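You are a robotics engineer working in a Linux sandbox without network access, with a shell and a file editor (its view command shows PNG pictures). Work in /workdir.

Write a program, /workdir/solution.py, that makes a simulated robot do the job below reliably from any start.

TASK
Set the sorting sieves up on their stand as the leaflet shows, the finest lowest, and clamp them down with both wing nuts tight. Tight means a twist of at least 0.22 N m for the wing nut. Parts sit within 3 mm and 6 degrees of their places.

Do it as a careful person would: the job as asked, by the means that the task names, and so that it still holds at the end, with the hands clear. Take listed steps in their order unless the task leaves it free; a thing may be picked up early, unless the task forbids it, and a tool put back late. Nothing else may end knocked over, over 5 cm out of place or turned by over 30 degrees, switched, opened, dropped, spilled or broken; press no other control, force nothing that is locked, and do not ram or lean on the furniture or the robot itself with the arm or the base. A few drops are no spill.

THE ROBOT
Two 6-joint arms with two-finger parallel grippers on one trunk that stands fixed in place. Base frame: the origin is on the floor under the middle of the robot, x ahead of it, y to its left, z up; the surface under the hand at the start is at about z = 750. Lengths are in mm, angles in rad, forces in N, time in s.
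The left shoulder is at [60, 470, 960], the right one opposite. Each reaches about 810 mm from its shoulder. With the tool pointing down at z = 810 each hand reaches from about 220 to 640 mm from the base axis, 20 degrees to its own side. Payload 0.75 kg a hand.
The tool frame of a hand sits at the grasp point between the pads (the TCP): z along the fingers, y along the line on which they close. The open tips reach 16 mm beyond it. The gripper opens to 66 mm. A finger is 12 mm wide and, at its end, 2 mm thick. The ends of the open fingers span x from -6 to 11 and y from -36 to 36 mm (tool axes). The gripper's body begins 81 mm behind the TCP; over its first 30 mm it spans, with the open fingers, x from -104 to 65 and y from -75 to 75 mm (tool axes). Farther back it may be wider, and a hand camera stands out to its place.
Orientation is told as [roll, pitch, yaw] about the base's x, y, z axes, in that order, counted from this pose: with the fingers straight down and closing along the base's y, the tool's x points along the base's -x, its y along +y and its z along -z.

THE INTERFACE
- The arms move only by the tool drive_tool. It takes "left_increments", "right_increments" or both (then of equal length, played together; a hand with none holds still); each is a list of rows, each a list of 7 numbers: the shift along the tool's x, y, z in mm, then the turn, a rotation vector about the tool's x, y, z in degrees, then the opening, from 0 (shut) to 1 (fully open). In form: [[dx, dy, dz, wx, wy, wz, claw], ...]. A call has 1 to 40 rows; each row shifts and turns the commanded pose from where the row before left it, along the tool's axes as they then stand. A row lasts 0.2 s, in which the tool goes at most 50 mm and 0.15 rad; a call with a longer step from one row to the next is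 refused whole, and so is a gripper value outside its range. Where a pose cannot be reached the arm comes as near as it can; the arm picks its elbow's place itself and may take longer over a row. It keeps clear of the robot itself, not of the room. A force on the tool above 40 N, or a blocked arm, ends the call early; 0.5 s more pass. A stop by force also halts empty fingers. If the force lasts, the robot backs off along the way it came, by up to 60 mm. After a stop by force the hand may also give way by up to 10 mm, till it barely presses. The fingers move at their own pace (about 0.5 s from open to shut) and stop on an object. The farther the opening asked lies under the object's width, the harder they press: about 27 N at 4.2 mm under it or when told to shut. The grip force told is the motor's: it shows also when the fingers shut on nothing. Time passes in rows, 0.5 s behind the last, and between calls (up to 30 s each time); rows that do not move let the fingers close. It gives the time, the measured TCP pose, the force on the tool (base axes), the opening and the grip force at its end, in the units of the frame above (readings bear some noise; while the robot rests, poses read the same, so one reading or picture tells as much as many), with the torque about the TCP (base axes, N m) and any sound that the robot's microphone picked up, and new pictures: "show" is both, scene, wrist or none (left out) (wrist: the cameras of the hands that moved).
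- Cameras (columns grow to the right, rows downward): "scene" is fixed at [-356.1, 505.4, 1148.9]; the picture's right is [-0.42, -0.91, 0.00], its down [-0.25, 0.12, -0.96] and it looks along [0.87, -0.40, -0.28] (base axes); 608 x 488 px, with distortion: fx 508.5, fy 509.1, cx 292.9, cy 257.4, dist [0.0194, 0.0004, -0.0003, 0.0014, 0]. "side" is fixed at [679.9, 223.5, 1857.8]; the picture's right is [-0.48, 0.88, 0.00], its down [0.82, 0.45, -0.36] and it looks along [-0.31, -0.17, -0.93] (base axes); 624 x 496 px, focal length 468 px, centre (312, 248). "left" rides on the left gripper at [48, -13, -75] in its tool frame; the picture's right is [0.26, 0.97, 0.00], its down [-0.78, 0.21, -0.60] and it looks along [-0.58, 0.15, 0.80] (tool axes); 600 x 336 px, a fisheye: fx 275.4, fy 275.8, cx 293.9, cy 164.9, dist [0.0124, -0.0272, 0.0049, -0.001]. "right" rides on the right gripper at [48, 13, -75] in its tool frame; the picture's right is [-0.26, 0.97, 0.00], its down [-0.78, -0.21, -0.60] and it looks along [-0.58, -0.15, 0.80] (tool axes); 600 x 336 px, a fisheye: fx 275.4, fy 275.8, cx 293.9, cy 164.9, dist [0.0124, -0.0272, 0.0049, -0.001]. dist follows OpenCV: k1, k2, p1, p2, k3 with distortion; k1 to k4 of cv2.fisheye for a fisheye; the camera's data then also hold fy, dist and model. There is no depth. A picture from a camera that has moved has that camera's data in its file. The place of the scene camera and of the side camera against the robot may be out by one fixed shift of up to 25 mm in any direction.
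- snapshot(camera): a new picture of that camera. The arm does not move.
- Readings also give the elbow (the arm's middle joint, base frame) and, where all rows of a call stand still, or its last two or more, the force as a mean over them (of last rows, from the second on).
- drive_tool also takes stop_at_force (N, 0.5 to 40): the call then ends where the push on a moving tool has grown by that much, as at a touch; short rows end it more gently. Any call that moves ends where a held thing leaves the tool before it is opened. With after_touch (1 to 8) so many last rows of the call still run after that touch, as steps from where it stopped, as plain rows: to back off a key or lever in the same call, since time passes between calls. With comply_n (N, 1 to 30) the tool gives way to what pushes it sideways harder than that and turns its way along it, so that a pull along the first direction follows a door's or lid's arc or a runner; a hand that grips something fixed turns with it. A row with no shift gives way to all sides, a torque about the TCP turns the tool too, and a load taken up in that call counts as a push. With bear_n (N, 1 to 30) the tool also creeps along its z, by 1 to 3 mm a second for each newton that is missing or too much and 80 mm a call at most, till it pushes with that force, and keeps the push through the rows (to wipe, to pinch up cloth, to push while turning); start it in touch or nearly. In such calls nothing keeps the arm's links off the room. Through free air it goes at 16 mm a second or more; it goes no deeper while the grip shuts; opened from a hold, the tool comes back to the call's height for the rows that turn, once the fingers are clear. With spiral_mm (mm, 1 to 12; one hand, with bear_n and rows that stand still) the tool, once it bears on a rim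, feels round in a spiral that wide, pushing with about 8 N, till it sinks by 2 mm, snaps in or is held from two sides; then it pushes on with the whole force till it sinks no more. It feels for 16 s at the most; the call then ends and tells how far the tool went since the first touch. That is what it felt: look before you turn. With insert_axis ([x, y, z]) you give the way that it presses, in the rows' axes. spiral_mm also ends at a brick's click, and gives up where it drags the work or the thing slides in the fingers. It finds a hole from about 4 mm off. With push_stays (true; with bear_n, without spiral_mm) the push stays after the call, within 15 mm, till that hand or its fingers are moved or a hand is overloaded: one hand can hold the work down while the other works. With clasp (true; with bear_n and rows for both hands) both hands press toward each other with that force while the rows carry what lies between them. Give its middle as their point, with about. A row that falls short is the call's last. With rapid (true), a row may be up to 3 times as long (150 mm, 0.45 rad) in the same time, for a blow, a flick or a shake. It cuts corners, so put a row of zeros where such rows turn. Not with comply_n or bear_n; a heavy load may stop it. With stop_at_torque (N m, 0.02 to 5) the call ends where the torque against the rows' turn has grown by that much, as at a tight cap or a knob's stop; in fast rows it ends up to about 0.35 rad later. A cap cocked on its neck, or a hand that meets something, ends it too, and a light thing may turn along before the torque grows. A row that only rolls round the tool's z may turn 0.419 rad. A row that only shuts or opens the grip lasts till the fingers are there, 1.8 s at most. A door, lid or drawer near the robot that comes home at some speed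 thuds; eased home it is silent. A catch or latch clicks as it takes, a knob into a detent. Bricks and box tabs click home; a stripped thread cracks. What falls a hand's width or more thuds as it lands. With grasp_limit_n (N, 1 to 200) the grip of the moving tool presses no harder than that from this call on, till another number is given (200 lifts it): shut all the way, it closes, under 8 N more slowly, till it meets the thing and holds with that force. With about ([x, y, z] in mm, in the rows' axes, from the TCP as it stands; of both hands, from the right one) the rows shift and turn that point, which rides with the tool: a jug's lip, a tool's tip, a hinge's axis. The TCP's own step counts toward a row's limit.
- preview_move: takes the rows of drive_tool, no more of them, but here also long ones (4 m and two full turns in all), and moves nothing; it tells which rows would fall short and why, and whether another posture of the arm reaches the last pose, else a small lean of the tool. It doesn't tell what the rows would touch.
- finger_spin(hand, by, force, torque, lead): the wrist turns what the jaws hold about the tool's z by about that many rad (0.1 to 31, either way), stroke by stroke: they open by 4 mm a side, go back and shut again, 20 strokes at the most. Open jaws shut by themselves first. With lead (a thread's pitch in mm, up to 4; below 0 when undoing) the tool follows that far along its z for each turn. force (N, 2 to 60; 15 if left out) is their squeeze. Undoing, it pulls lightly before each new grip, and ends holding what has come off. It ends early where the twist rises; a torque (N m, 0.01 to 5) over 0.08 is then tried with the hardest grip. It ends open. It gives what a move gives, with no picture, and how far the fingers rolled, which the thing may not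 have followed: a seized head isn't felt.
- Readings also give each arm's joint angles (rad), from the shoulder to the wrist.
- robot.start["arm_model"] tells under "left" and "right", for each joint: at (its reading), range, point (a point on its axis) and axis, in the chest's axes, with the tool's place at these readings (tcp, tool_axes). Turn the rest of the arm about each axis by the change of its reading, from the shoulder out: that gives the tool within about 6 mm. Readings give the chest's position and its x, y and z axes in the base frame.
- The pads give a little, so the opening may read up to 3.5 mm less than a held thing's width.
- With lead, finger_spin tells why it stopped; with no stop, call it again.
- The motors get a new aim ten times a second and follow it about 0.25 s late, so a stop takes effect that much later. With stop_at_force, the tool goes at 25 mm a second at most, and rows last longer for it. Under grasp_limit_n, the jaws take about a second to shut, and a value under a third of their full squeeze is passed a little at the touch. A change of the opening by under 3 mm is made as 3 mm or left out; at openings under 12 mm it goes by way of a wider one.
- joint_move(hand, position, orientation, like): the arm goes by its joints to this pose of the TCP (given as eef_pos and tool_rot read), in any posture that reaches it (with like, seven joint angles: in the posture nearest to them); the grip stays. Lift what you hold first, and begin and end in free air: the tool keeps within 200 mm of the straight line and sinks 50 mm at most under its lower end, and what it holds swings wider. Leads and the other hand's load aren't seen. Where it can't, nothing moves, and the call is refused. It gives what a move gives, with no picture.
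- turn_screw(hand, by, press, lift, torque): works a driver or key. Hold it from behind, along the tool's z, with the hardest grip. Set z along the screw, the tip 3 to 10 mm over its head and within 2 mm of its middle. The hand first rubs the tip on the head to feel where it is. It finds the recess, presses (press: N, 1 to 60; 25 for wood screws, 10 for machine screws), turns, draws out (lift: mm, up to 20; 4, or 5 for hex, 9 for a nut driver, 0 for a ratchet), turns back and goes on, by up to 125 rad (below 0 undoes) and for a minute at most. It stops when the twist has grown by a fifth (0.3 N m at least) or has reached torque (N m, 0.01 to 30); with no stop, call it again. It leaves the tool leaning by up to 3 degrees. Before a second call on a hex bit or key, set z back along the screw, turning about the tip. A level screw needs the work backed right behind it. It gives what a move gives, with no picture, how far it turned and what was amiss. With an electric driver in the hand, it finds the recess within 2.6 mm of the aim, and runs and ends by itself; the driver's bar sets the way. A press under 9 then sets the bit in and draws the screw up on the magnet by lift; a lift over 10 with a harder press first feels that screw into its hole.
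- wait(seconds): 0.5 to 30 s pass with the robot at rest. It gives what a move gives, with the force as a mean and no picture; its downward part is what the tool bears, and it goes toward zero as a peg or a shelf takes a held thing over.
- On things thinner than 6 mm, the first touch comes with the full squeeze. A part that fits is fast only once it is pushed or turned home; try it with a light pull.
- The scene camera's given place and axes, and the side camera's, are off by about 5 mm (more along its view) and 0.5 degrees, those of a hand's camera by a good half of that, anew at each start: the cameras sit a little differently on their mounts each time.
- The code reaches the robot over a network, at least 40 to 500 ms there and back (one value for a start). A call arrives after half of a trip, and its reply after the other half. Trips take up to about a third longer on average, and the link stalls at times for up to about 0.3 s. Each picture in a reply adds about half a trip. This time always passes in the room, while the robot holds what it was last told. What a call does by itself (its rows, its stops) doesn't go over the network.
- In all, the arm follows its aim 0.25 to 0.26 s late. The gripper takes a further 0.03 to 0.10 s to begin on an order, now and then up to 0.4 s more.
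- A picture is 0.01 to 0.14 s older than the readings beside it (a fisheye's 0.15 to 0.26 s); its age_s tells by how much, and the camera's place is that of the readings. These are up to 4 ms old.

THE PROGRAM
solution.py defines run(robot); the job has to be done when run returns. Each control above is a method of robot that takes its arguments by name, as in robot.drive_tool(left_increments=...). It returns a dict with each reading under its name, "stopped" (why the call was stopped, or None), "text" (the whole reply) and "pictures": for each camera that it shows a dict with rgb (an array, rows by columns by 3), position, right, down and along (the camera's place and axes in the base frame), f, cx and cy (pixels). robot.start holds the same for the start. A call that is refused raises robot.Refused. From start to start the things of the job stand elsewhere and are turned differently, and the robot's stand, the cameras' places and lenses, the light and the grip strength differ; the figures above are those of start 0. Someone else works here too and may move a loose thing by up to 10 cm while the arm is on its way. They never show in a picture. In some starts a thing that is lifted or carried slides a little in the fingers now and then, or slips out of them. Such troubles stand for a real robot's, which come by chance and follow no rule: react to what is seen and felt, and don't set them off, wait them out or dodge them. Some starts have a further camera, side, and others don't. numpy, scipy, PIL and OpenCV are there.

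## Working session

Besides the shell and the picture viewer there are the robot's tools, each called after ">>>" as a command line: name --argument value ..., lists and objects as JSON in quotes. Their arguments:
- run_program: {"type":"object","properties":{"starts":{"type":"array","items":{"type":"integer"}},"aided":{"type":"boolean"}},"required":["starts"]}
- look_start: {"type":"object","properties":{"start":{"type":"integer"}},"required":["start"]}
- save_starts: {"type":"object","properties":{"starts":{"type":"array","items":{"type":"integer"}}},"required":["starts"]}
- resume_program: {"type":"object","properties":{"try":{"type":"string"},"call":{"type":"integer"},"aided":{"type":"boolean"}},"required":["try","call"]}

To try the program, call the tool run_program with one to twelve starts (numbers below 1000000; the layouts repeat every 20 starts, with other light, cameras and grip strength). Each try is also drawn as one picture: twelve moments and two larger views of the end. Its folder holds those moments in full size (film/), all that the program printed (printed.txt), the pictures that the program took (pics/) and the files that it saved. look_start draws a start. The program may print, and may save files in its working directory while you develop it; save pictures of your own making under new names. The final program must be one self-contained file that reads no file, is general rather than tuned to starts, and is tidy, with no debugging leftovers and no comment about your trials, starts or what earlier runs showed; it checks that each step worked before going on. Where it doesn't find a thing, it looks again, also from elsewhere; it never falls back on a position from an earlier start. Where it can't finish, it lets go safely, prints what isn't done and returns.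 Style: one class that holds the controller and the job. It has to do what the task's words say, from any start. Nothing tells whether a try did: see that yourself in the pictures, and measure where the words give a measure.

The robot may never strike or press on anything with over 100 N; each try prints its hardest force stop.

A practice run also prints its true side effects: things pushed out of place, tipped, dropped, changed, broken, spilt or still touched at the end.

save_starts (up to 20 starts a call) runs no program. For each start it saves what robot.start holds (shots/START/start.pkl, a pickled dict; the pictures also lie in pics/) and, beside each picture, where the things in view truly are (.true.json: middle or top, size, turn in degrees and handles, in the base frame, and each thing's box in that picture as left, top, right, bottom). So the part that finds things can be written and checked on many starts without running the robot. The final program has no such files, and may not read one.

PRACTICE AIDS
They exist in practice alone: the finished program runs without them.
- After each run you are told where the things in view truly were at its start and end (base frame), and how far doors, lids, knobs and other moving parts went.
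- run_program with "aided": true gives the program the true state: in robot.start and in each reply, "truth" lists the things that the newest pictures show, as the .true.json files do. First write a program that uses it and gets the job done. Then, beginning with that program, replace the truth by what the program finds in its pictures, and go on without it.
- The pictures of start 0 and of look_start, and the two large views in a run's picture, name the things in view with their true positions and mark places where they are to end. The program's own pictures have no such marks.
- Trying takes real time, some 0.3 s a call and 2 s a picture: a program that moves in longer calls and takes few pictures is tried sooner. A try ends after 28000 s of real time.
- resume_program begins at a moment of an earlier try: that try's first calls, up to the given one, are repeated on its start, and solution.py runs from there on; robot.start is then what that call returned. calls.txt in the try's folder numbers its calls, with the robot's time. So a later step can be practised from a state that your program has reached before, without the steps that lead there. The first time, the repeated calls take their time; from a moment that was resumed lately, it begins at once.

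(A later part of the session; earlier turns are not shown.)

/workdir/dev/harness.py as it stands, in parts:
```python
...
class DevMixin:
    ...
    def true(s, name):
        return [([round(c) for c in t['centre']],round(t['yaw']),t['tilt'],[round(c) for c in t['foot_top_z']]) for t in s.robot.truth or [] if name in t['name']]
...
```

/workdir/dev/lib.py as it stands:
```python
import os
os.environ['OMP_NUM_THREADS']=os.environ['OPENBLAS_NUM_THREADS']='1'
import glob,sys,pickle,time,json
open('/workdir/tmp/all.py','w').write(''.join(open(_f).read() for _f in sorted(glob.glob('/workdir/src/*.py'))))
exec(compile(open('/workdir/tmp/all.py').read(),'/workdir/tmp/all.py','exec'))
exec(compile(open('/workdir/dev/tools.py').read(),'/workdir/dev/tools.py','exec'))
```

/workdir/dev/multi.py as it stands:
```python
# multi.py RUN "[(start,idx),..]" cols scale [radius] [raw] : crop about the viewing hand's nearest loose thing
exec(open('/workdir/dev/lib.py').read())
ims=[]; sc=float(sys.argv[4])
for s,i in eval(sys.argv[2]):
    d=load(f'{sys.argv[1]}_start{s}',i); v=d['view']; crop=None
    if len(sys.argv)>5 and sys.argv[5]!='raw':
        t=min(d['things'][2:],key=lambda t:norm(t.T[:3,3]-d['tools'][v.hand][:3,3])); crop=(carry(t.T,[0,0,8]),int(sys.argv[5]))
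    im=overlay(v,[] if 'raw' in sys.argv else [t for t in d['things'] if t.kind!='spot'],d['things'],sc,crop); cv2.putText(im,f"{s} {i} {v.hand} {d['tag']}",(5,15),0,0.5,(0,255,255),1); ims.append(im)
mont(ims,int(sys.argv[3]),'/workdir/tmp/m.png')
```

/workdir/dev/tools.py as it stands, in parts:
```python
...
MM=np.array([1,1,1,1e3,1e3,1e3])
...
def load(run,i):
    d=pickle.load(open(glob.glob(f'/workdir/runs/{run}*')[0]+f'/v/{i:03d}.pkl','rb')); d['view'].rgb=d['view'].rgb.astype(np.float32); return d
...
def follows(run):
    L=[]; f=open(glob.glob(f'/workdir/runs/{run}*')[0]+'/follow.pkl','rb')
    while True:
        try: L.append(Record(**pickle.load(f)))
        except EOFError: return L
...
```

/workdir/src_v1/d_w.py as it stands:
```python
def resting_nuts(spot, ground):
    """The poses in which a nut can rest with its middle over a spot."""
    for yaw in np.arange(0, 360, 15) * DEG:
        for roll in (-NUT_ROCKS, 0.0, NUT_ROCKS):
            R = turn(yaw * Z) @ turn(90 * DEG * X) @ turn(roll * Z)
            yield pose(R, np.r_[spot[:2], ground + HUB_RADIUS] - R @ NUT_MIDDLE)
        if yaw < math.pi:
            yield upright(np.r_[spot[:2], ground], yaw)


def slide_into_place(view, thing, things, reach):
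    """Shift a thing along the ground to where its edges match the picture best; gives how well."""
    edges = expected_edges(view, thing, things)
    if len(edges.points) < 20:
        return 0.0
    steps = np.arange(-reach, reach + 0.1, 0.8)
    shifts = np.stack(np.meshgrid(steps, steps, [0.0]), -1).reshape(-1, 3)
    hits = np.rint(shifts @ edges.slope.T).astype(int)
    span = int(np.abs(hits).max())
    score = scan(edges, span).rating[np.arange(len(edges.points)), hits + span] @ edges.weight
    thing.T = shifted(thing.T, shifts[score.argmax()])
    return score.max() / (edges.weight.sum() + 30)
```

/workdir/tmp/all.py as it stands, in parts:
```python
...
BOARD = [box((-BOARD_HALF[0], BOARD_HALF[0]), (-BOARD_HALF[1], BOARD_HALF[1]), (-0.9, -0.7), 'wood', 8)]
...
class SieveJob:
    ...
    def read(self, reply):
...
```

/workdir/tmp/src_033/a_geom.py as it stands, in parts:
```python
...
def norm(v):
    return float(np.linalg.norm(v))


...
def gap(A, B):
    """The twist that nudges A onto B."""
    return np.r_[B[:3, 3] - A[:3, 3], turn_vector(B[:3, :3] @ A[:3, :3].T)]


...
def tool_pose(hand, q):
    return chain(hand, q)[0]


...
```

```bash
cd /workdir; cat > tmp/t1.py <<'E'
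exec(open('/workdir/dev/lib.py').read())
for s in (52,53,54,55,56,57,58,59,61,64,67,68):
    for f in follows(f'034_start{s}'):
        e=gap(tool_pose(f.hand,f.path[-1]),tool_pose(f.hand,f.q))
        if f.who in('travel','glide') and (norm(e[:3])>14 or norm(e[3:])>0.08):
            print(s,f.who,f.hand,'t %.0f'%f.t,'dur %.1f rows %d'%(f.t-f.t0,len(f.path)),'q0',f.q0,'goal',f.path[-1],'got',f.q,(e*MM).round())
E
python3 tmp/t1.py; grep -n "JOINT_LOW\|def joints_at" -A1 src/a_geom.py | head; sed -n '/^def joints_at/,/^def eased/p' src/a_geom.py;  sed -n '/^def eased/,$p' src/a_geom.py
```

```text
56 glide left t 1019 dur 1.7 rows 4 q0 [-0.99  0.92  1.2   1.14  0.33 -1.29] goal [-1.03  0.89  1.26  1.23  0.34 -1.4 ] got [-1.01  0.89  1.25  1.23  0.34 -1.4 ] [12.  8. -0.  1. -2. 16.]
61 glide right t 1412 dur 1.2 rows 3 q0 [ 0.8   0.81  1.34  0.76  0.38 -1.06] goal [ 0.78  0.85  1.26  0.72  0.42 -1.03] got [ 0.79  0.84  1.28  0.73  0.44 -1.03] [-14.   3.  -2. -11.  19.  28.]
61 glide left t 1413 dur 1.4 rows 4 q0 [-0.46  0.61  1.75 -1.2   0.64  1.92] goal [-0.44  0.65  1.66 -1.16  0.65  1.87] got [-0.45  0.65  1.68 -1.15  0.68  1.87] [-14.  -4.  -2.   5.  20. -41.]
61 glide right t 1414 dur 1.4 rows 4 q0 [ 0.79  0.85  1.27  0.73  0.43 -1.03] goal [ 0.76  0.89  1.18  0.68  0.47 -0.99] got [ 0.78  0.88  1.19  0.68  0.49 -0.99] [-18.   7.  -3. -14.  21.  34.]
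61 glide left t 1416 dur 1.4 rows 4 q0 [-0.45  0.65  1.67 -1.15  0.67  1.87] goal [-0.42  0.69  1.59 -1.12  0.68  1.82] got [-0.44  0.69  1.6  -1.1   0.71  1.82] [-17.  -8.  -4.   5.  30. -46.]
61 glide right t 1418 dur 1.7 rows 4 q0 [ 0.77  0.89  1.18  0.68  0.48 -0.99] goal [ 0.74  0.94  1.08  0.64  0.51 -0.96] got [ 0.76  0.93  1.09  0.64  0.54 -0.95] [-18.   8.  -4. -14.  26.  35.]
61 glide left t 1419 dur 1.4 rows 4 q0 [-0.43  0.7   1.59 -1.1   0.69  1.81] goal [-0.41  0.73  1.51 -1.07  0.71  1.78] got [-0.43  0.73  1.52 -1.06  0.74  1.77] [-17.  -8.  -6.   8.  29. -45.]
61 glide right t 1420 dur 1.4 rows 4 q0 [ 0.75  0.94  1.09  0.65  0.52 -0.96] goal [ 0.72  0.99  0.98  0.61  0.57 -0.92] got [ 0.74  0.98  0.99  0.61  0.59 -0.93] [-19.   9.  -4. -12.  24.  38.]
61 glide left t 1422 dur 1.5 rows 4 q0 [-0.42  0.74  1.51 -1.06  0.72  1.77] goal [-0.39  0.77  1.42 -1.03  0.74  1.73] got [-0.41  0.78  1.43 -1.02  0.77  1.73] [-16.  -9.  -7.   7.  28. -44.]
61 glide right t 1424 dur 1.6 rows 5 q0 [ 0.73  0.99  0.98  0.61  0.58 -0.92] goal [ 0.7   1.05  0.86  0.57  0.63 -0.88] got [ 0.72  1.05  0.86  0.57  0.65 -0.88] [-18.  10.  -4. -14.  23.  37.]
61 glide left t 1425 dur 1.4 rows 4 q0 [-0.41  0.78  1.42 -1.02  0.75  1.73] goal [-0.38  0.82  1.33 -0.99  0.78  1.68] got [-0.4   0.82  1.34 -0.97  0.8   1.67] [-17. -10.  -8.  14.  33. -40.]
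61 glide right t 1426 dur 1.6 rows 5 q0 [ 0.72  1.05  0.86  0.57  0.64 -0.88] goal [ 0.68  1.13  0.7   0.53  0.7  -0.84] got [ 0.71  1.13  0.71  0.52  0.72 -0.83] [-19.  13.  -4. -12.  22.  33.]
61 glide left t 1428 dur 1.2 rows 3 q0 [-0.39  0.83  1.33 -0.98  0.78  1.67] goal [-0.37  0.84  1.28 -0.97  0.8   1.66] got [-0.39  0.85  1.3  -0.96  0.81  1.66] [-14.  -7.  -8.  11.  28. -31.]
67 travel left t 707 dur 11.3 rows 29 q0 [-0.36  0.78  1.18 -1.51  1.12 -2.05] goal [-0.6   0.9   1.   -0.83  0.86  1.28] got [-0.59  0.84  0.97 -0.87  0.88  1.27] [ 10.  -5.  59. -85. -39.  12.]
67 travel left t 856 dur 17.1 rows 27 q0 [-1.08  0.05  1.65  0.06  1.11 -1.03] goal [-0.6   0.91  0.99 -0.82  0.87  1.27] got [-0.58  0.83  0.97 -0.86  0.9   1.26] [ 10.   2.  58. -72. -26.  14.]
67 travel left t 933 dur 22.3 rows 26 q0 [-1.08  0.03  1.66  0.07  1.12 -0.64] goal [-0.6   0.93  0.95 -0.81  0.88  1.25] got [-0.59  0.87  0.91 -0.85  0.91  1.25] [ 10.  -4.  61. -84. -47.   5.]
67 travel left t 1013 dur 21.2 rows 28 q0 [-1.09  0.04  1.67  0.08  1.1  -1.04] goal [-0.6   0.93  0.95 -0.81  0.88  1.25] got [-0.59  0.86  0.92 -0.85  0.9   1.25] [  9.  -5.  60. -84. -43.  10.]
67 travel left t 1092 dur 20.7 rows 27 q0 [-1.09  0.06  1.65  0.07  1.1  -0.97] goal [-0.6   0.93  0.95 -0.81  0.88  1.25] got [-0.58  0.86  0.9  -0.85  0.91  1.24] [ 16.   2.  62. -82. -41.  22.]
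68 glide right t 1583 dur 1.3 rows 3 q0 [ 0.6   0.65  1.66  1.22  0.48 -1.69] goal [ 0.58  0.69  1.58  1.16  0.51 -1.64] got [ 0.6   0.68  1.61  1.16  0.52 -1.64] [-15.   6.  -2.  -2.  20.  32.]
68 glide left t 1585 dur 1.6 rows 4 q0 [-0.67  0.75  1.47 -0.99  0.52  1.53] goal [-0.64  0.79  1.38 -0.94  0.53  1.48] got [-0.67  0.79  1.39 -0.93  0.56  1.47] [-17.  -9.  -4.  10.  23. -40.]
68 glide right t 1586 dur 1.7 rows 5 q0 [ 0.6   0.69  1.59  1.16  0.51 -1.64] goal [ 0.56  0.73  1.51  1.1   0.54 -1.58] got [ 0.59  0.73  1.52  1.08  0.56 -1.57] [-19.  11.  -4. -10.  23.  48.]
68 glide left t 1588 dur 1.8 rows 5 q0 [-0.66  0.79  1.38 -0.93  0.54  1.47] goal [-0.62  0.83  1.29 -0.89  0.57  1.43] got [-0.65  0.83  1.31 -0.88  0.59  1.42] [-19.  -9.  -5.  13.  25. -41.]
68 glide right t 1590 dur 1.8 rows 5 q0 [ 0.58  0.73  1.51  1.09  0.55 -1.57] goal [ 0.54  0.77  1.42  1.04  0.57 -1.53] got [ 0.57  0.77  1.44  1.04  0.59 -1.53] [-19.  12.  -5.  -5.  23.  44.]
68 glide left t 1592 dur 1.8 rows 5 q0 [-0.64  0.84  1.3  -0.88  0.58  1.42] goal [-0.61  0.88  1.19 -0.84  0.62  1.38] got [-0.63  0.88  1.2  -0.84  0.64  1.38] [-18.  -9.  -5.  11.  25. -41.]
68 glide right t 1594 dur 1.7 rows 5 q0 [ 0.56  0.78  1.42  1.04  0.58 -1.53] goal [ 0.52  0.81  1.33  0.99  0.61 -1.48] got [ 0.55  0.81  1.35  0.98  0.63 -1.47] [-19.  11.  -5.  -9.  29.  41.]
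68 glide left t 1595 dur 1.8 rows 5 q0 [-0.62  0.88  1.2  -0.84  0.62  1.38] goal [-0.59  0.94  1.08 -0.79  0.67  1.33] got [-0.61  0.94  1.09 -0.79  0.69  1.33] [-18. -11.  -6.   9.  25. -41.]
68 glide right t 1597 dur 1.6 rows 4 q0 [ 0.54  0.82  1.34  0.99  0.62 -1.47] goal [ 0.5   0.86  1.24  0.94  0.65 -1.43] got [ 0.53  0.86  1.24  0.92  0.67 -1.41] [-16.  11.  -6. -12.  21.  36.]
68 glide left t 1598 dur 1.5 rows 4 q0 [-0.61  0.94  1.08 -0.79  0.67  1.32] goal [-0.57  1.    0.96 -0.74  0.72  1.27] got [-0.6   1.    0.97 -0.73  0.74  1.27] [-17. -11.  -7.  17.  21. -39.]
68 glide right t 1600 dur 1.6 rows 4 q0 [ 0.52  0.87  1.23  0.93  0.66 -1.41] goal [ 0.5   0.89  1.18  0.91  0.68 -1.4 ] got [ 0.51  0.89  1.19  0.9   0.7  -1.39] [-14.   8.  -6.  -9.  27.  30.]
116:JOINT_LOW = np.array([-2.0, -1.2, 0.42, -1.9, 0.28, -2.95])
117-JOINT_HIGH = np.array([2.0, 1.19, 2.9, 1.9, 2.1, 2.95])
--
164:def joints_at(hand, T):
165-    """The joint angles, elbow up, that come nearest to the tool pose T."""
--
180:    return float(np.minimum(q - JOINT_LOW, JOINT_HIGH - q).min())
181-
def joints_at(hand, T):
    """The joint angles, elbow up, that come nearest to the tool pose T."""
    d = T[:3, 3] - WRIST_TO_TCP * T[:3, 2] - SHOULDER[hand]
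    cosine = min(1.0, max(-1.0, (d @ d - UPPER_ARM ** 2 - FOREARM ** 2) / (2 * UPPER_ARM * FOREARM)))
    bend = math.acos(cosine)
    lean = (math.atan2(math.hypot(d[0], d[1]), d[2])
            - math.atan2(FOREARM * math.sin(bend), UPPER_ARM + FOREARM * cosine))
    fore = turn(heading(d) * Z) @ turn((lean + bend - math.pi / 2) * Y)
    M = fore.T @ T[:3, :3] @ turn(-math.pi / 2 * Y)
    return np.array([heading(d), lean - UPPER_ARM_CRANK, bend + UPPER_ARM_CRANK,
                     math.atan2(M[1, 0], -M[2, 0]), math.acos(min(1.0, max(-1.0, M[0, 0]))),
                     math.atan2(M[0, 1], M[0, 2])])


def joint_room(q):
    """How far the nearest joint is from the end of its working range."""
    return float(np.minimum(q - JOINT_LOW, JOINT_HIGH - q).min())


def fewest_joints(J, error):
    """The joint steps that undo most of an error, given that each joint that moves also scatters."""
    def outcome(chosen):
        step = np.zeros(6)
        step[chosen] = np.linalg.solve(J[:, chosen].T @ J[:, chosen] + 100 * np.eye(len(chosen)), J[:, chosen].T @ error)
        return norm(error - J @ step) ** 2 + ((J * JOINT_SCATTER)[:, chosen] ** 2).sum(), step

    subsets = (list(c) for n in range(1, 7) for c in itertools.combinations(range(6), n))
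    return min(map(outcome, subsets), key=lambda result: result[0])[1]


def row_steps(start, end):
    """Poses from start to end, no farther apart than one row may go."""
    twist = gap(start, end)
    rolls = norm(twist[:3]) < 1e-6 and norm(np.cross(twist[3:], end[:3, 2])) < 1e-6
    count = max(1, math.ceil(max(norm(twist[:3]) / 49, norm(twist[3:]) / (0.41 if rolls else 0.148))))
    return [nudged(start, twist * (k + 1) / count) for k in range(count)]


def eased(length, pace):
def eased(length, pace):
    """Shares of a way, one for each row, with a gentle start and a gentler end."""
    for count in itertools.count(1):
        k = np.arange(count)
        steps = np.minimum(pace, np.minimum(9.0 * (k + 1), 2.5 * (count - k) ** 1.7))
        if steps.sum() >= length:
            return np.cumsum(steps) / steps.sum()
```

```bash
cd /workdir
ls runs/034_start54/*.png; python3 -c "
import cv2
im=cv2.imread('runs/034_start54/film.png'); print(im.shape); h=im.shape[0]; cv2.imwrite('tmp/m.png',im[int(h*0.52):])"
```

```text
runs/034_start54/film.png
(1000, 1280, 3)
```

View /workdir/tmp/m.png

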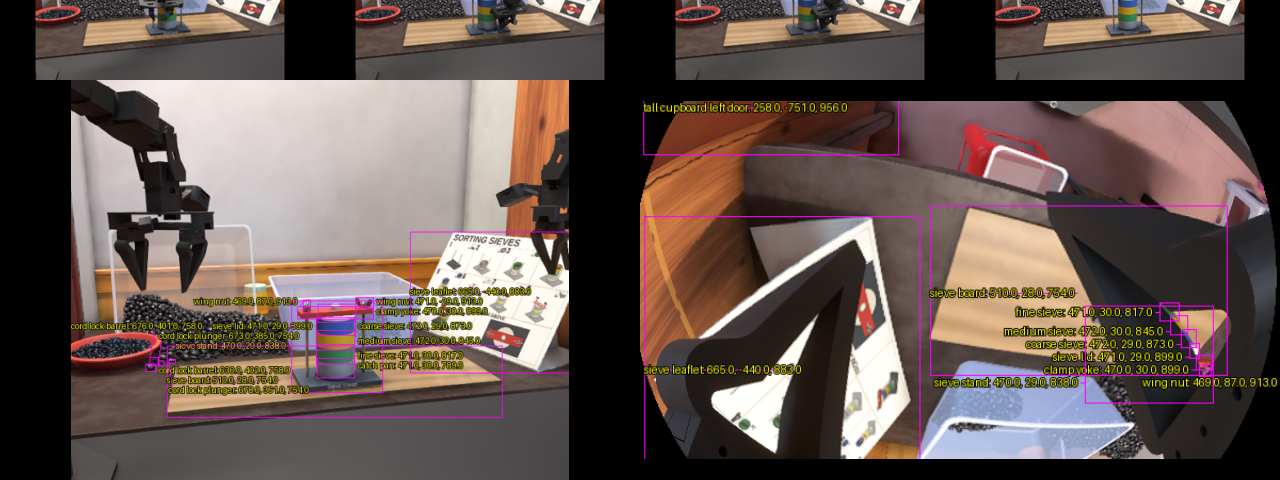

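```bash
cd /workdir; ls start0/pics; cat start0/pics/000_scene*.json | head -c 600; echo; python3 - <<'E'
import json,glob
d=json.load(open(glob.glob('/workdir/shots/0/pics/*scene*.true.json')[0])); print(d.keys()); print([t for t in d['things'] if 'stand' in t['name']])
E
sed -n '14,108p' runs/034_start54/printed.txt | grep -v "look#" | cut -c1-170 | head -50
```

```text
000_left.json
000_left.png
000_right.json
000_right.png
000_scene.json
000_scene.png
000_side.json
000_side.png
{"position": [-356.1, 505.4, 1148.9], "right": [-0.4171, -0.9089, 0.0], "down": [-0.251, 0.1152, -0.9611], "along": [0.8735, -0.4009, -0.2761], "f": 508.5, "cx": 292.9, "cy": 257.4, "fy": 509.1, "dist": [0.0194, 0.0004, -0.0003, 0.0014, 0], "model": "radial", "age_s": 0.024}
dict_keys(['time_s', 'things'])
[{'name': 'sieve stand', 'centre': [475.0, -20.0, 838.0], 'size': [160.0, 100.0, 158.0], 'yaw': -90.0, 'tilt': 0, 'foot_top_z': [759.0, 917.0], 'box': [311, 237, 403, 329]}]
STEP install ['catch pan'] t52
PICK catch pan right eff 2.17 lean 50.19999999999999 50.0 to [577.  29. 771.] 0.0
  confirm [-0.2  1.1  0.3 -1.6 -0.4  0. ] 0.74/75 [([553, -173, 776], -95, 0, [759, 793])]
  confirm [-0.3  0.5  0.1 -0.1  0.7 -0. ] 0.62/90 [([553, -173, 776], -95, 0, [759, 793])]
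  steer 0 [  1.2   0.8   0.5  -0.7 -15.4  13.3] [-0. -1.  3.]
  fingers (0,) 3.2 32.7
  picked [([551, -175, 806], -96, 4, [785, 826])]
  refit measure [  2.4  -1.1   0.6 -10.8 -14.7   0.1] 0.57/169 [580.   28.2 790.4] 1.5 [([577, 30, 808], -35, 3, [788, 828])]
  refit measure [  0.1  -0.3   0.2 -23.  -23.4  -0.1] 0.65/166 [577.   29.4 783.3] 1.8 [([574, 31, 800], -35, 2, [782, 819])]
  steer 7.1 [ -0.1   0.7   9.3   5.8 -18.4 -30.5] [-2. -2.  4.]
  steer 1.1 [ -0.1   0.5   3.    6.9 -18.8 -29.2] [-0. -1.  4.]
  steer 10.6 [ -1.   -1.3   3.7  -7.4 -14.7 -31.8] [ 4.  6. -7.]
  steer 7.1 [  1.3   1.5  10.7  15.  -27.5 -35.6] [2. 2. 2.]
  steer 1.1 [ -0.2   0.3   3.9   6.4 -19.3 -34.1] [-2. -4.  6.]
  steer 10.6 [ -0.5  -0.3   9.   -1.  -20.5 -29.9] [10. 13. -6.]
  refit measure [  1.2   0.6   0.1  13.1 -15.9   0.3] 0.71/163 [578.1  29.2 780.6] 2.2 [([575, 30, 798], -35, 2, [778, 817])]
  steer 7.1 [ -1.   -0.2   7.2  10.9 -30.1 -27.2] [-3. -3.  3.]
  steer 1.1 [ -0.7  -0.1   1.5  10.8 -31.1 -24.5] [ -9. -12.   6.]
  steer -1.5 [  0.1   0.8   1.8  13.2 -33.3 -24. ] [-4. -5.  6.]
  refit measure [  0.3  -0.3   0.2  -7.5 -10.8  -0.4] 0.73/127 [577.7  29.5 773.4] 2.6 [([575, 30, 790], -35, 3, [771, 810])]
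  steer 10.6 [ -0.9  -1.9   6.7   1.3 -33.5 -36.3] [ 5.  8. -6.]
  steer 7.1 [ -0.6   0.6   5.6  11.4 -36.4 -32.9] [-5. -6.  4.]
  steer 1.1 [  0.2  -0.3   2.1  12.3 -38.2 -37.5] [ -9. -13.   7.]
  steer -1.5 [  0.1   0.2   1.7  15.6 -34.5 -37.4] [-10. -11.   9.]
  refit measure [  0.4   0.2   0.4  -4.  -12.3  -0.3] 0.78/126 [577.9  29.4 773.5] 2.8 [([575, 30, 791], -35, 3, [771, 810])]
  steer 10.6 [ -0.1  -0.5   8.4   3.4 -40.2 -42.9] [ 8. 11. -7.]
  refit measure [ 0.5  0.4  0.9 -4.5 14.6 -0.1] 0.65/163 [577.8  28.8 780.7] 1.5 [([575, 30, 798], -35, 2, [779, 817])]
  steer 7.1 [ -0.    0.8   8.1  14.6 -20.8 -49.7] [-4. -4.  2.]
  steer 1.1 [  0.2   0.5   3.5  10.4 -25.7 -45. ] [-4. -5.  6.]
  steer 10.6 [  0.2  -0.2  12.1   3.6 -25.5 -43.6] [10. 12. -5.]
  steer 7.1 [  0.1   0.3   7.6   8.3 -24.5 -44.9] [0. 0. 3.]
  steer 1.1 [ -0.1  -0.1   3.5   4.6 -27.1 -42.8] [-5. -7.  6.]
  steer 10.6 [ -1.5  -0.8   8.7  -1.  -23.1 -40.1] [ 4.  4. -6.]
  refit measure [  0.1  -0.1  -1.4  14.  -15.9   0.3] 0.60/163 [576.   28.  778.7] 2.3 [([573, 29, 796], -35, 2, [776, 815])]
  steer 7.1 [  0.4   0.2   6.2  17.5 -50.7 -33.7] [-3. -3.  2.]
  steer 1.1 [ -0.3  -0.1   2.2  13.8 -45.8 -32.2] [ -9. -10.   7.]
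  steer -1.5 [  0.4   0.7   2.2  20.1 -48.4 -33.8] [-2. -2.  5.]
  refit measure [-0.  -0.   0.2 -3.6 -5.7 -0.3] 0.78/128 [577.7  29.6 773.8] 3.2 [([575, 30, 791], -34, 3, [771, 811])]
  steer 10.6 [  0.6  -0.8  11.2  11.3 -51.3 -36.5] [ 8. 10. -7.]
  steer 7.1 [ -0.4  -0.7   5.3  12.6 -47.3 -35.2] [-8. -9.  3.]
  steer 1.1 [ -0.6  -0.5   2.6  15.6 -45.7 -32.2] [-5. -8.  5.]
  steer 10.6 [ -1.3  -0.6   8.8  11.7 -40.9 -28.4] [ 6.  8. -7.]
  refit measure [ 0.5  0.7  0.1 10.6 -0.9  0.4] 0.70/165 [576.6  29.1 780.3] 2.7 [([574, 30, 797], -34, 3, [778, 817])]
  steer 7.1 [ -0.6   0.6   7.1  21.4 -44.1 -24.2] [-4. -4.  3.]
  steer 1.1 [ -0.1   0.5   2.5  16.6 -46.2 -20. ] [-1. -1.  3.]
  steer -1.5 [  0.1   0.9   2.4  18.9 -49.3 -16.9] [-5. -7.  6.]
  refit measure [-0.2 -0.6 -0.1 -2.4 -4.3 -0.2] 0.73/129 [577.3  29.3 773.8] 3.2 [([574, 30, 791], -33, 3, [771, 811])]
  steer 10.6 [  0.4  -0.1  13.1  21.  -53.1 -24.5] [10. 15. -7.]
  steer 7.1 [ -0.4  -0.7   5.9  14.8 -50.2 -19.4] [-4. -6.  4.]
  steer 1.1 [ -0.2  -0.1   2.8  17.9 -52.1 -21.9] [ 1. -0.  3.]
```

```bash
cd /workdir; sed -n '5,75p' runs/034_start57/printed.txt | cut -c1-150 | grep -v "^    [a-z]* [a-z]* \["
```

```text
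    stand [478.3 -71.6 759. ] 0.0 0.82/2852 [([475, -70, 838], -90, 0, [759, 917])]
    spots [array([ 334., -358.]), array([ 508., -202.]), array([ 348., -502.]), array([ 552., -254.])] [([498, -196, 766], -68, 90, [759, 774]), ([332
CHECKPOINT 26 26
STEP install ['catch pan'] t61
   look#11 c28 t92 left advance 0.87/478 [ 2.1 -0.8  0.6  0.3  4.  -2.6]
PICK catch pan right eff 0.73 lean 0.30000000000001137 0.0 to [478. -72. 771.] 0.0
   look#12 c30 t100 right confirm 0.83/208 [ 1.9  0.4  0.6 -0.1  0.1 -1.7]
  confirm [0.2 0.7 0.2 0.7 0.3 0. ] 0.79/85 [([480, -325, 776], -90, 0, [759, 793])]
   look#13 c32 t103 right confirm 0.89/235 [-0.8  0.2 -0.5 -2.4  2.9  1. ]
  confirm [ 0.2  0.   0.4  0.4 -0.5  0. ] 0.90/76 [([480, -325, 776], -90, 0, [759, 793])]
  steer 0 [ 1.3  0.3  0.7 -3.9 -9.   3.1] [-3. -2.  3.]
  fingers (0,) 1.5 32.9
  picked [([480, -325, 806], -93, 1, [788, 824])]
   look#14 c38 t116 left measure 0.81/381 [-0.1 -0.  -0.   0.4  0.3  0.3]
   look#15 c39 t116 right measure 0.75/105 [ 0.6 -0.4 -0.3  0.9 -0.9  1. ]
  refit measure [  1.1  -0.7  -0.4   1.9 -12.2   0. ] 0.73/145 [479.6 -72.6 789.3] 0.8 [([476, -71, 807], -153, 1, [789, 824])]
   look#16 c41 t120 left measure 0.81/375 [ 0.  -0.   0.   0.1  0.2  0.1]
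   look#17 c42 t120 right measure 0.78/92 [ 0.2  0.2  0.  -0.  -0.3  0.1]
  refit measure [ 0.2  0.1  0.2 -1.9 -1.2  0. ] 0.77/146 [479.  -72.1 782.6] 0.4 [([476, -70, 800], -153, 0, [782, 817])]
  steer 7.1 [ 1.5  2.6 10.1  7.1 -5.9 -3.6] [2. 2. 4.]
  steer 1.1 [-0.3 -0.9  0.7 -9.7  3.8 -8.3] [-8. -9.  1.]
  steer -1.5 [ 0.3  0.2  0.  -6.4  2.5 -8.1] [-7. -8.  4.]
   look#18 c46 t128 left measure 0.83/352 [-0.1 -0.1  0.1  0.2  0.1 -0.4]
   look#19 c47 t128 right measure 0.76/77 [-0.2  0.1 -0.   0.2  0.4  0.1]
  refit measure [-0.   0.1  0.3  3.3 -9.2  0.1] 0.72/130 [478.5 -71.3 771.7] 0.4 [([475, -70, 789], -153, 0, [771, 806])]
  fingers (26.0,) 25.6 0.0
   look#20 c51 t135 left accept 0.84/380 [ 0.1 -0.1  0.   0.1  0.2 -0.1]
   look#21 c52 t135 right accept 0.77/141 [ 0.2 -0.2  0.3  1.4 -0.1 -0.4]
  refit accept [-0.1  0.1  0.2 -2.8 -4.9  0. ] 0.77/169 [478.2 -71.5 771.6] 0.3 [([475, -70, 789], -153, 0, [771, 806])]
ACCEPT catch pan [-0.09  0.11  0.  ] [([475, -70, 789], -153, 0, [771, 806])]
CHECKPOINT 52 52
STEP install ['fine sieve'] t135
   look#22 c54 t147 left advance 0.74/468 [-0.   0.8 -1.  -0.7 -0.7 -0.1]
PICK fine sieve right eff 1.17 lean 40.30000000000001 40.0 to [478. -72. 799.] 0.0
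   look#23 c56 t154 right confirm 0.38/214 [-0.2 -0.  -0.  -0.8 -0.2  0.3]
  confirm [-0.5 -0.3  0.   0.3 -0.3  0. ] 0.91/80 [([449, 80, 776], 84, 0, [759, 793])]
   look#24 c58 t156 right confirm 0.42/170 [-0. -0. -0. -0. -0.  0.]
  confirm [-0.  -0.1  0.1  0.1  0.2  0. ] 0.89/71 [([449, 80, 776], 84, 0, [759, 793])]
  steer 0 [ -0.1   1.    0.5  13.6 -26.7  16.7] [-4. -6.  4.]
  fingers (0,) 4.4 33.0
  picked [([445, 77, 804], 88, 1, [785, 822])]
   look#25 c65 t170 left measure 0.35/430 [-0. -0.  0. -0.  0.  0.]
   look#26 c66 t170 right measure 0.51/138 [-0. -0. -0. -0. -0.  0.]
  refit measure [ -1.3   2.7   1.8  27.9 -38.9   0. ] 0.75/145 [475.7 -68.8 818.1] 2.6 [([472, -70, 835], 44, 2, [816, 854])]
  at ['install', '<genexpr>', 'advance', 'insert', 'check_stand'] c66 t170
CHECKPOINT 66_fail 66
Setback: the stand is no longer where it was.
  steer 14.0 [-0.1 -1.8 12.5 -5.4  0.2 -2.4] [ 3.  5. -5.]
  fingers (26.0,) 26.2 0.0
  STAND track_stand [43.3  6.3] -5.9 [([464, -63, 838], -100, 0), ([425, -70, 754], -90, 0)] [array([ 4., -8.,  2.]), array([4., 4., 3.])]
  STAND track_stand [39.5  7.8] -9.4 [([464, -63, 838], -100, 0), ([425, -70, 754], -90, 0)] [array([ 4., -8.,  2.]), array([4., 4., 3.])]
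STOCK #27-36 c93 t253 0.60/112 0.65/120 0.68/537 0.81/516 0.78/610 0.84/584 0.86/296 0.87/299 0.81/474 0.89/459 board [428.1 -71.6] [([425, -70, 754],
    stand [467.6 -63.8 759. ] 0.0 0.81/2723 [([464, -63, 838], -100, 0, [759, 917])]
    spots [array([ 336., -358.]), array([ 506., -198.]), array([258., -82.]), array([260., 426.])] [([499, -198, 766], -68, 90, [754, 779]), ([334, -3
   look#37 c95 t278 right advance 0.80/506 [1.4 0.9 0.1 1.4 2.3 2.1]
PICK fine sieve left eff 1.32 lean 39.400000000000006 40.0 to [468. -64. 799.] 0.0
   look#38 c97 t286 left confirm 0.71/364 [ 0.3 -0.3 -0.2 -0.  -1.2  2.8]
  confirm [ 0.  -0.1 -0.  -1.2  4.2  0. ] 0.85/80 [([445, 80, 776], 88, 0, [759, 793])]
   look#39 c99 t289 left confirm 0.62/132 [-0.6 -0.  -0.  -1.   2.2 -2. ]
  confirm [ 0.1  0.5 -0.1 -1.4  4.9 -0. ] 0.76/95 [([445, 80, 776], 88, 0, [759, 793])]
```

```bash
cd /workdir
for s in 64 56; do awk '/STEP survey/{f=1} /STEP draw/{f=0} f' runs/034_start$s/printed.txt | grep "NUT\|PICK\|SETDOWN\|Setback\|spots\|ACCEPT\|SOUND" | cut -c1-230 | sed 's/array//g'; echo; done; grep -m1 spots runs/034_start64/printed.txt; grep -m1 spots runs/034_start56/printed.txt
```

```text
    spots [([505., -88.]), ([649., 198.]), ([ 361., -276.]), ([ 361., -302.])] [([653, 200, 757], 79, 123, [745, 768]), ([499, -89, 766], -98, 90, [754, 779])]
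  NUT 0.78/219 [501.5 -89.2 766.1] -99 [0.29 0.96 0.01] [([499, -89, 766], -98, 90, [754, 779])]
PICK wing nut right eff 0.75 lean 37.5 52.5 to [465. -67. 759.] 0.0
SETDOWN wing nut [([465, -67, 768], 77, 0, [759, 778])]
  NUT 0.79/118 [467.1 -65.7 768.4] 76 [-0.  0.  1.] [([465, -67, 768], 77, 0, [759, 778])]
PICK wing nut right eff 1.08 lean 40.0 40.0 to [578. -28. 910.] 0.0
ACCEPT wing nut [-0.1  -0.35 -0.  ] [([575, -28, 919], 131, 0, [910, 928])]
    spots [([649., 198.]), ([359.,  22.]), ([ 445., -480.]), ([355., 528.])] [([653, 200, 757], 79, 123, [745, 768]), ([575, -28, 919], 131, 0, [910, 928])]
  NUT 0.66/216 [655.5 200.1 756.3] 79 [-0.01  0.83 -0.56] [([653, 200, 757], 79, 123, [745, 768])]
Setback: no way to take the wing nut.
    spots [([649., 198.]), ([357.,  20.]), ([359., 520.]), ([ 355., -290.])] [([653, 200, 757], 79, 123, [745, 768]), ([575, -28, 919], 131, 0, [910, 928])]
  NUT 0.70/216 [655.5 199.9 756.4] 79 [-0.02  0.83 -0.56] [([653, 200, 757], 79, 123, [745, 768])]
Setback: no way to take the wing nut.
    spots [([649., 198.]), ([ 361., -282.]), ([357., 236.]), ([ 361., -308.])] [([653, 200, 757], 79, 123, [745, 768]), ([575, -28, 919], 131, 0, [910, 928])]
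  NUT 0.43/221 [653.5 197.  756.5] 49 [-0.09  0.82 -0.56] [([653, 200, 757], 79, 123, [745, 768])]
  NUT 0.39/233 [ 360.7 -275.4  759.3] 69 [-0.  0.  1.] [([575, -28, 919], 131, 0, [910, 928])]
  NUT 0.35/233 [358.3 243.1 759.3] 78 [0. 0. 1.] [([653, 200, 757], 79, 123, [745, 768])]
  NUT 0.44/230 [ 357.3 -306.7  759.2] 74 [0. 0. 1.] [([575, -28, 919], 131, 0, [910, 928])]
  NUT 0.35/211 [ 353.2 -439.2  756.3] -136 [-0.    0.83 -0.56] [([575, -28, 919], 131, 0, [910, 928])]
Setback: the wing nut is not to be found.
    spots [([649., 198.]), ([359., 522.]), ([359.,  30.]), ([355.,   4.])] [([653, 200, 757], 79, 123, [745, 768]), ([575, -28, 919], 131, 0, [910, 928])]
  NUT 0.68/215 [655.5 200.  756.4] 79 [-0.01  0.83 -0.56] [([653, 200, 757], 79, 123, [745, 768])]
Setback: no way to take the wing nut.
    spots [([649., 198.]), ([357.,  22.]), ([ 445., -480.]), ([355., 530.])] [([653, 200, 757], 79, 123, [745, 768]), ([575, -28, 919], 131, 0, [910, 928])]
  NUT 0.70/216 [655.6 200.1 756.4] 78 [-0.01  0.83 -0.56] [([653, 200, 757], 79, 123, [745, 768])]
Setback: no way to take the wing nut.
    spots [([649., 198.]), ([ 361., -274.]), ([ 361., -304.]), ([ 361., -442.])] [([653, 200, 757], 79, 123, [745, 768]), ([575, -28, 919], 131, 0, [910, 928])]
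  NUT 0.46/217 [652.6 199.9 756.5] 60 [-0.02  0.83 -0.56] [([653, 200, 757], 79, 123, [745, 768])]
  NUT 0.36/211 [ 359.5 -276.8  757.2] -76 [-0.31  0.95 -0.  ] [([575, -28, 919], 131, 0, [910, 928])]
  NUT 0.50/231 [ 358.6 -300.9  759.3] 90 [-0. -0.  1.] [([575, -28, 919], 131, 0, [910, 928])]
PICK wing nut right eff 1.68 lean 20.0 20.0 to [465.   3. 759.] 0.0
Setback: the wing nut is no longer where it was.

    spots [([ 433., -304.]), ([ 359., -128.]), ([ 453., -550.]), ([ 357., -166.])] [([390, -422, 759], 106, 0, [750, 769]), ([427, -299, 766], -129, 90, [754, 779])]
  NUT 0.83/224 [ 430.6 -300.6  766.2] -128 [0.31 0.95 0.  ] [([427, -299, 766], -129, 90, [754, 779])]
PICK wing nut right eff 0.66 lean 38.400000000000006 52.5 to [ 466. -219.  759.] 0.0
SETDOWN wing nut [([463, -216, 768], -161, 0, [759, 778])]
  NUT 0.75/118 [ 466.  -218.1  768.3] 16 [0. 0. 1.] [([463, -216, 768], -161, 0, [759, 778])]
PICK wing nut right eff 0.54 lean 20.0 20.0 to [ 579. -180.  910.] 0.0
ACCEPT wing nut [ 0.57  0.39 -0.  ] [([575, -178, 919], 124, 0, [910, 928])]
    spots [([ 453., -550.]), ([ 393., -420.]), ([ 447., -626.]), ([ 363., -500.])] [([390, -422, 759], 106, 0, [750, 769]), ([575, -178, 919], 124, 0, [910, 928])]
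  NUT 0.53/196 [ 456.2 -559.9  757.3] 98 [0.43 0.9  0.01] [([390, -422, 759], 106, 0, [750, 769])]
Setback: no way to take the wing nut.
    spots [([355., 388.]), ([ 453., -550.]), ([355.,  64.]), ([357.,  18.])] [([390, -422, 759], 106, 0, [750, 769]), ([575, -178, 919], 124, 0, [910, 928])]
  NUT 0.28/235 [365.1 390.  759.3] 89 [-0. -0.  1.] [([575, -178, 919], 124, 0, [910, 928])]
  NUT 0.53/193 [ 456.2 -559.4  757.3] 98 [0.44 0.9  0.01] [([390, -422, 759], 106, 0, [750, 769])]
Setback: no way to take the wing nut.
    spots [([361., 372.]), ([ 455., -550.]), ([ 393., -420.]), ([ 357., -138.])] [([390, -422, 759], 106, 0, [750, 769]), ([575, -178, 919], 124, 0, [910, 928])]
  NUT 0.30/236 [366.9 374.7 759.2] 90 [0. 0. 1.] [([575, -178, 919], 124, 0, [910, 928])]
  NUT 0.54/190 [ 456.  -560.3  757.3] 95 [0.4  0.92 0.  ] [([390, -422, 759], 106, 0, [750, 769])]
Setback: no way to take the wing nut.
    spots [([ 393., -420.]), ([ 453., -550.]), ([ 361., -590.]), ([ 361., -456.])] [([390, -422, 759], 106, 0, [750, 769]), ([575, -178, 919], 124, 0, [910, 928])]
  NUT 0.74/234 [ 393.6 -424.6  759. ] 105 [ 0. -0.  1.] [([390, -422, 759], 106, 0, [750, 769])]
PICK wing nut right eff 0.86 lean 30.0 30.0 to [579. -64. 910.] 0.0
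ACCEPT wing nut [ 0.57  0.39 -0.  ] [([575, -62, 919], -29, 0, [910, 928])]

    spots [array([651., 210.]), array([503., -96.]), array([277., -84.]), array([345., 540.])] [([639, 202, 766], 57, 90, [759, 774]), ([498, -92, 766], -98, 90, [759, 774])]
    spots [array([ 431., -306.]), array([ 453., -550.]), array([ 393., -418.]), array([ 351., -154.])] [([390, -422, 759], 106, 0, [750, 769]), ([425, -300, 766], -129, 90, [759, 774])]
```

```bash
cd /workdir; grep -B3 "NUT 0.66/216" runs/034_start64/printed.txt | cut -c1-60;  grep -B3 "NUT 0.53/196" runs/034_start56/printed.txt | cut -c1-60; a=$(grep -B2 "NUT 0.66/216" runs/034_start64/printed.txt | head -1 | sed 's/.*#\([0-9]*\).*/\1/'); b=$(grep -B2 "NUT 0.53/196" runs/034_start56/printed.txt | head -1 | sed 's/.*#\([0-9]*\).*/\1/'); python3 dev/multi.py 034 "[(64,$a),(64,$a+1),(56,$b),(56,$b+1)]" 2 1 raw; cat src/d_w.py
```

```text
STEP install ['wing nut'] t657
   look#140 c358 t674 left close_ups 0.70/184 [-0.1 -0.2  0.
   look#141 c360 t679 left close_ups 0.54/603 [ 0.   0.1 -0.
  NUT 0.66/216 [655.5 200.1 756.3] 79 [-0.01  0.83 -0.56] [(
STEP install ['wing nut'] t593
   look#114 c286 t611 right close_ups 0.00/0 [ 0.3 -0.1 -0. 
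   look#115 c288 t613 right close_ups 0.00/0 [ 0. -0. -0. -0
  NUT 0.53/196 [ 456.2 -559.9  757.3] 98 [0.43 0.9  0.01] [(
def resting(pieces, R, spot, ground, middle=(0, 0, 0)):
    """The pose of a part with these axes that touches the ground with its middle over a spot."""
    T = pose(R, np.r_[spot[:2], 0] - R @ middle)
    return shifted(T, (ground - lowest(pieces, T)) * Z)


def resting_nuts(spot, ground):
    """The poses in which a nut can rest over a spot."""
    for yaw in np.arange(0, 360, 15) * DEG:
        for tip, rock in ((0, -NUT_ROCKS), (0, 0), (0, NUT_ROCKS), (NUT_TIPS, 0), (-90 * DEG, 0)):
            if tip >= 0 or yaw < math.pi:
                yield resting(NUT, turn(yaw * Z) @ turn((90 * DEG + tip) * X) @ turn(rock * Z), spot, ground, NUT_MIDDLE)


def slide_into_place(view, thing, things, reach):
    """Shift a thing along the ground to where its edges match the picture best; gives how well."""
    edges = expected_edges(view, thing, things)
    if len(edges.points) < 20:
        return 0.0
    steps = np.arange(-reach, reach + 0.1, 0.8)
    shifts = np.stack(np.meshgrid(steps, steps, [0.0]), -1).reshape(-1, 3)
    hits = np.rint(shifts @ edges.slope.T).astype(int)
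    widest = int(np.abs(hits).max())
    score = scan(edges, widest).rating[np.arange(len(edges.points)), hits + widest] @ edges.weight
    thing.T = shifted(thing.T, shifts[score.argmax()])
    return score.max() / (edges.weight.sum() + 30)


def best_fit(thing, poses, views, things, reach, count):
    """Slide a thing into place in the first view from each of the poses, and fit the best few to all views."""
    tried, fits = [], []
    for thing.T in poses:
        tried.append((slide_into_place(views[0], thing, things, reach), thing.T))
    for _, thing.T in sorted(tried, key=lambda one: -one[0])[:count]:
        fits.append(fit_pose(thing, doubt_at_rest(thing, 1.3), [(view, thing) for view in views], things, 0))
    return max(fits, key=belief)


def peaks(score, count, apart):
    """The cells of the highest peaks, at least so many cells apart."""
    score, cells = score.copy(), np.indices(score.shape)
    for _ in range(count):
        peak = np.unravel_index(score.argmax(), score.shape)
        score[np.hypot(cells[0] - peak[0], cells[1] - peak[1]) < apart] = -np.inf
        yield peak


def outline_score(values, weights, piece, yaw, step):
    """How much more the values are just inside a piece's outline than outside, for each cell as its middle."""
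    def mean_over(low, high):
        kernel = ((depth > low) & (depth < high)).astype(np.float32)
        total, weight = (cv2.filter2D(layer.astype(np.float32), -1, kernel, borderType=cv2.BORDER_CONSTANT)
                         for layer in (values, weights))
        return total / (weight + 0.2 * kernel.sum())

    offsets = np.arange(-int(piece.size / step) - 6, int(piece.size / step) + 7) * step
    points = ground_grid(upright((0, 0, 0), -yaw), offsets, offsets, 0)[..., :2]
    if piece.radius:
        depth = piece.radius - np.linalg.norm(points, axis=-1)
    else:
        depth = (piece.corners.max(0)[:2] - np.abs(points)).min(-1)
    return mean_over(0, 9 if piece.radius else 25) - mean_over(-22, -5)


def woodiness(rgb, wood):
    chroma, light = tint(rgb, wood)
    return np.exp(-0.5 * (((chroma / [0.13, 0.22]) ** 2).sum(-1) + (light / 0.45) ** 2))


def local_mean(values, weights, blur):
    return cv2.GaussianBlur(values, (0, 0), blur) / (cv2.GaussianBlur(weights, (0, 0), blur) + 1e-3)


def oddness(rgb, wood, zone):
    """How much each cell in a zone of a laid-out picture differs, in hue or by being brighter, from those round it."""
    layers, weights = np.dstack(tint(rgb, wood)), np.dstack([zone] * 3).astype(float)
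    for _ in range(2):
        off = layers - local_mean(layers * weights, weights, 10)
        odd = np.tanh(4 * np.linalg.norm(off[..., :2], axis=-1) + np.abs(off[..., 2]) + np.maximum(off[..., 2], 0)) ** 2
        weights *= 1.1 - odd[..., None]
    return odd * zone
```

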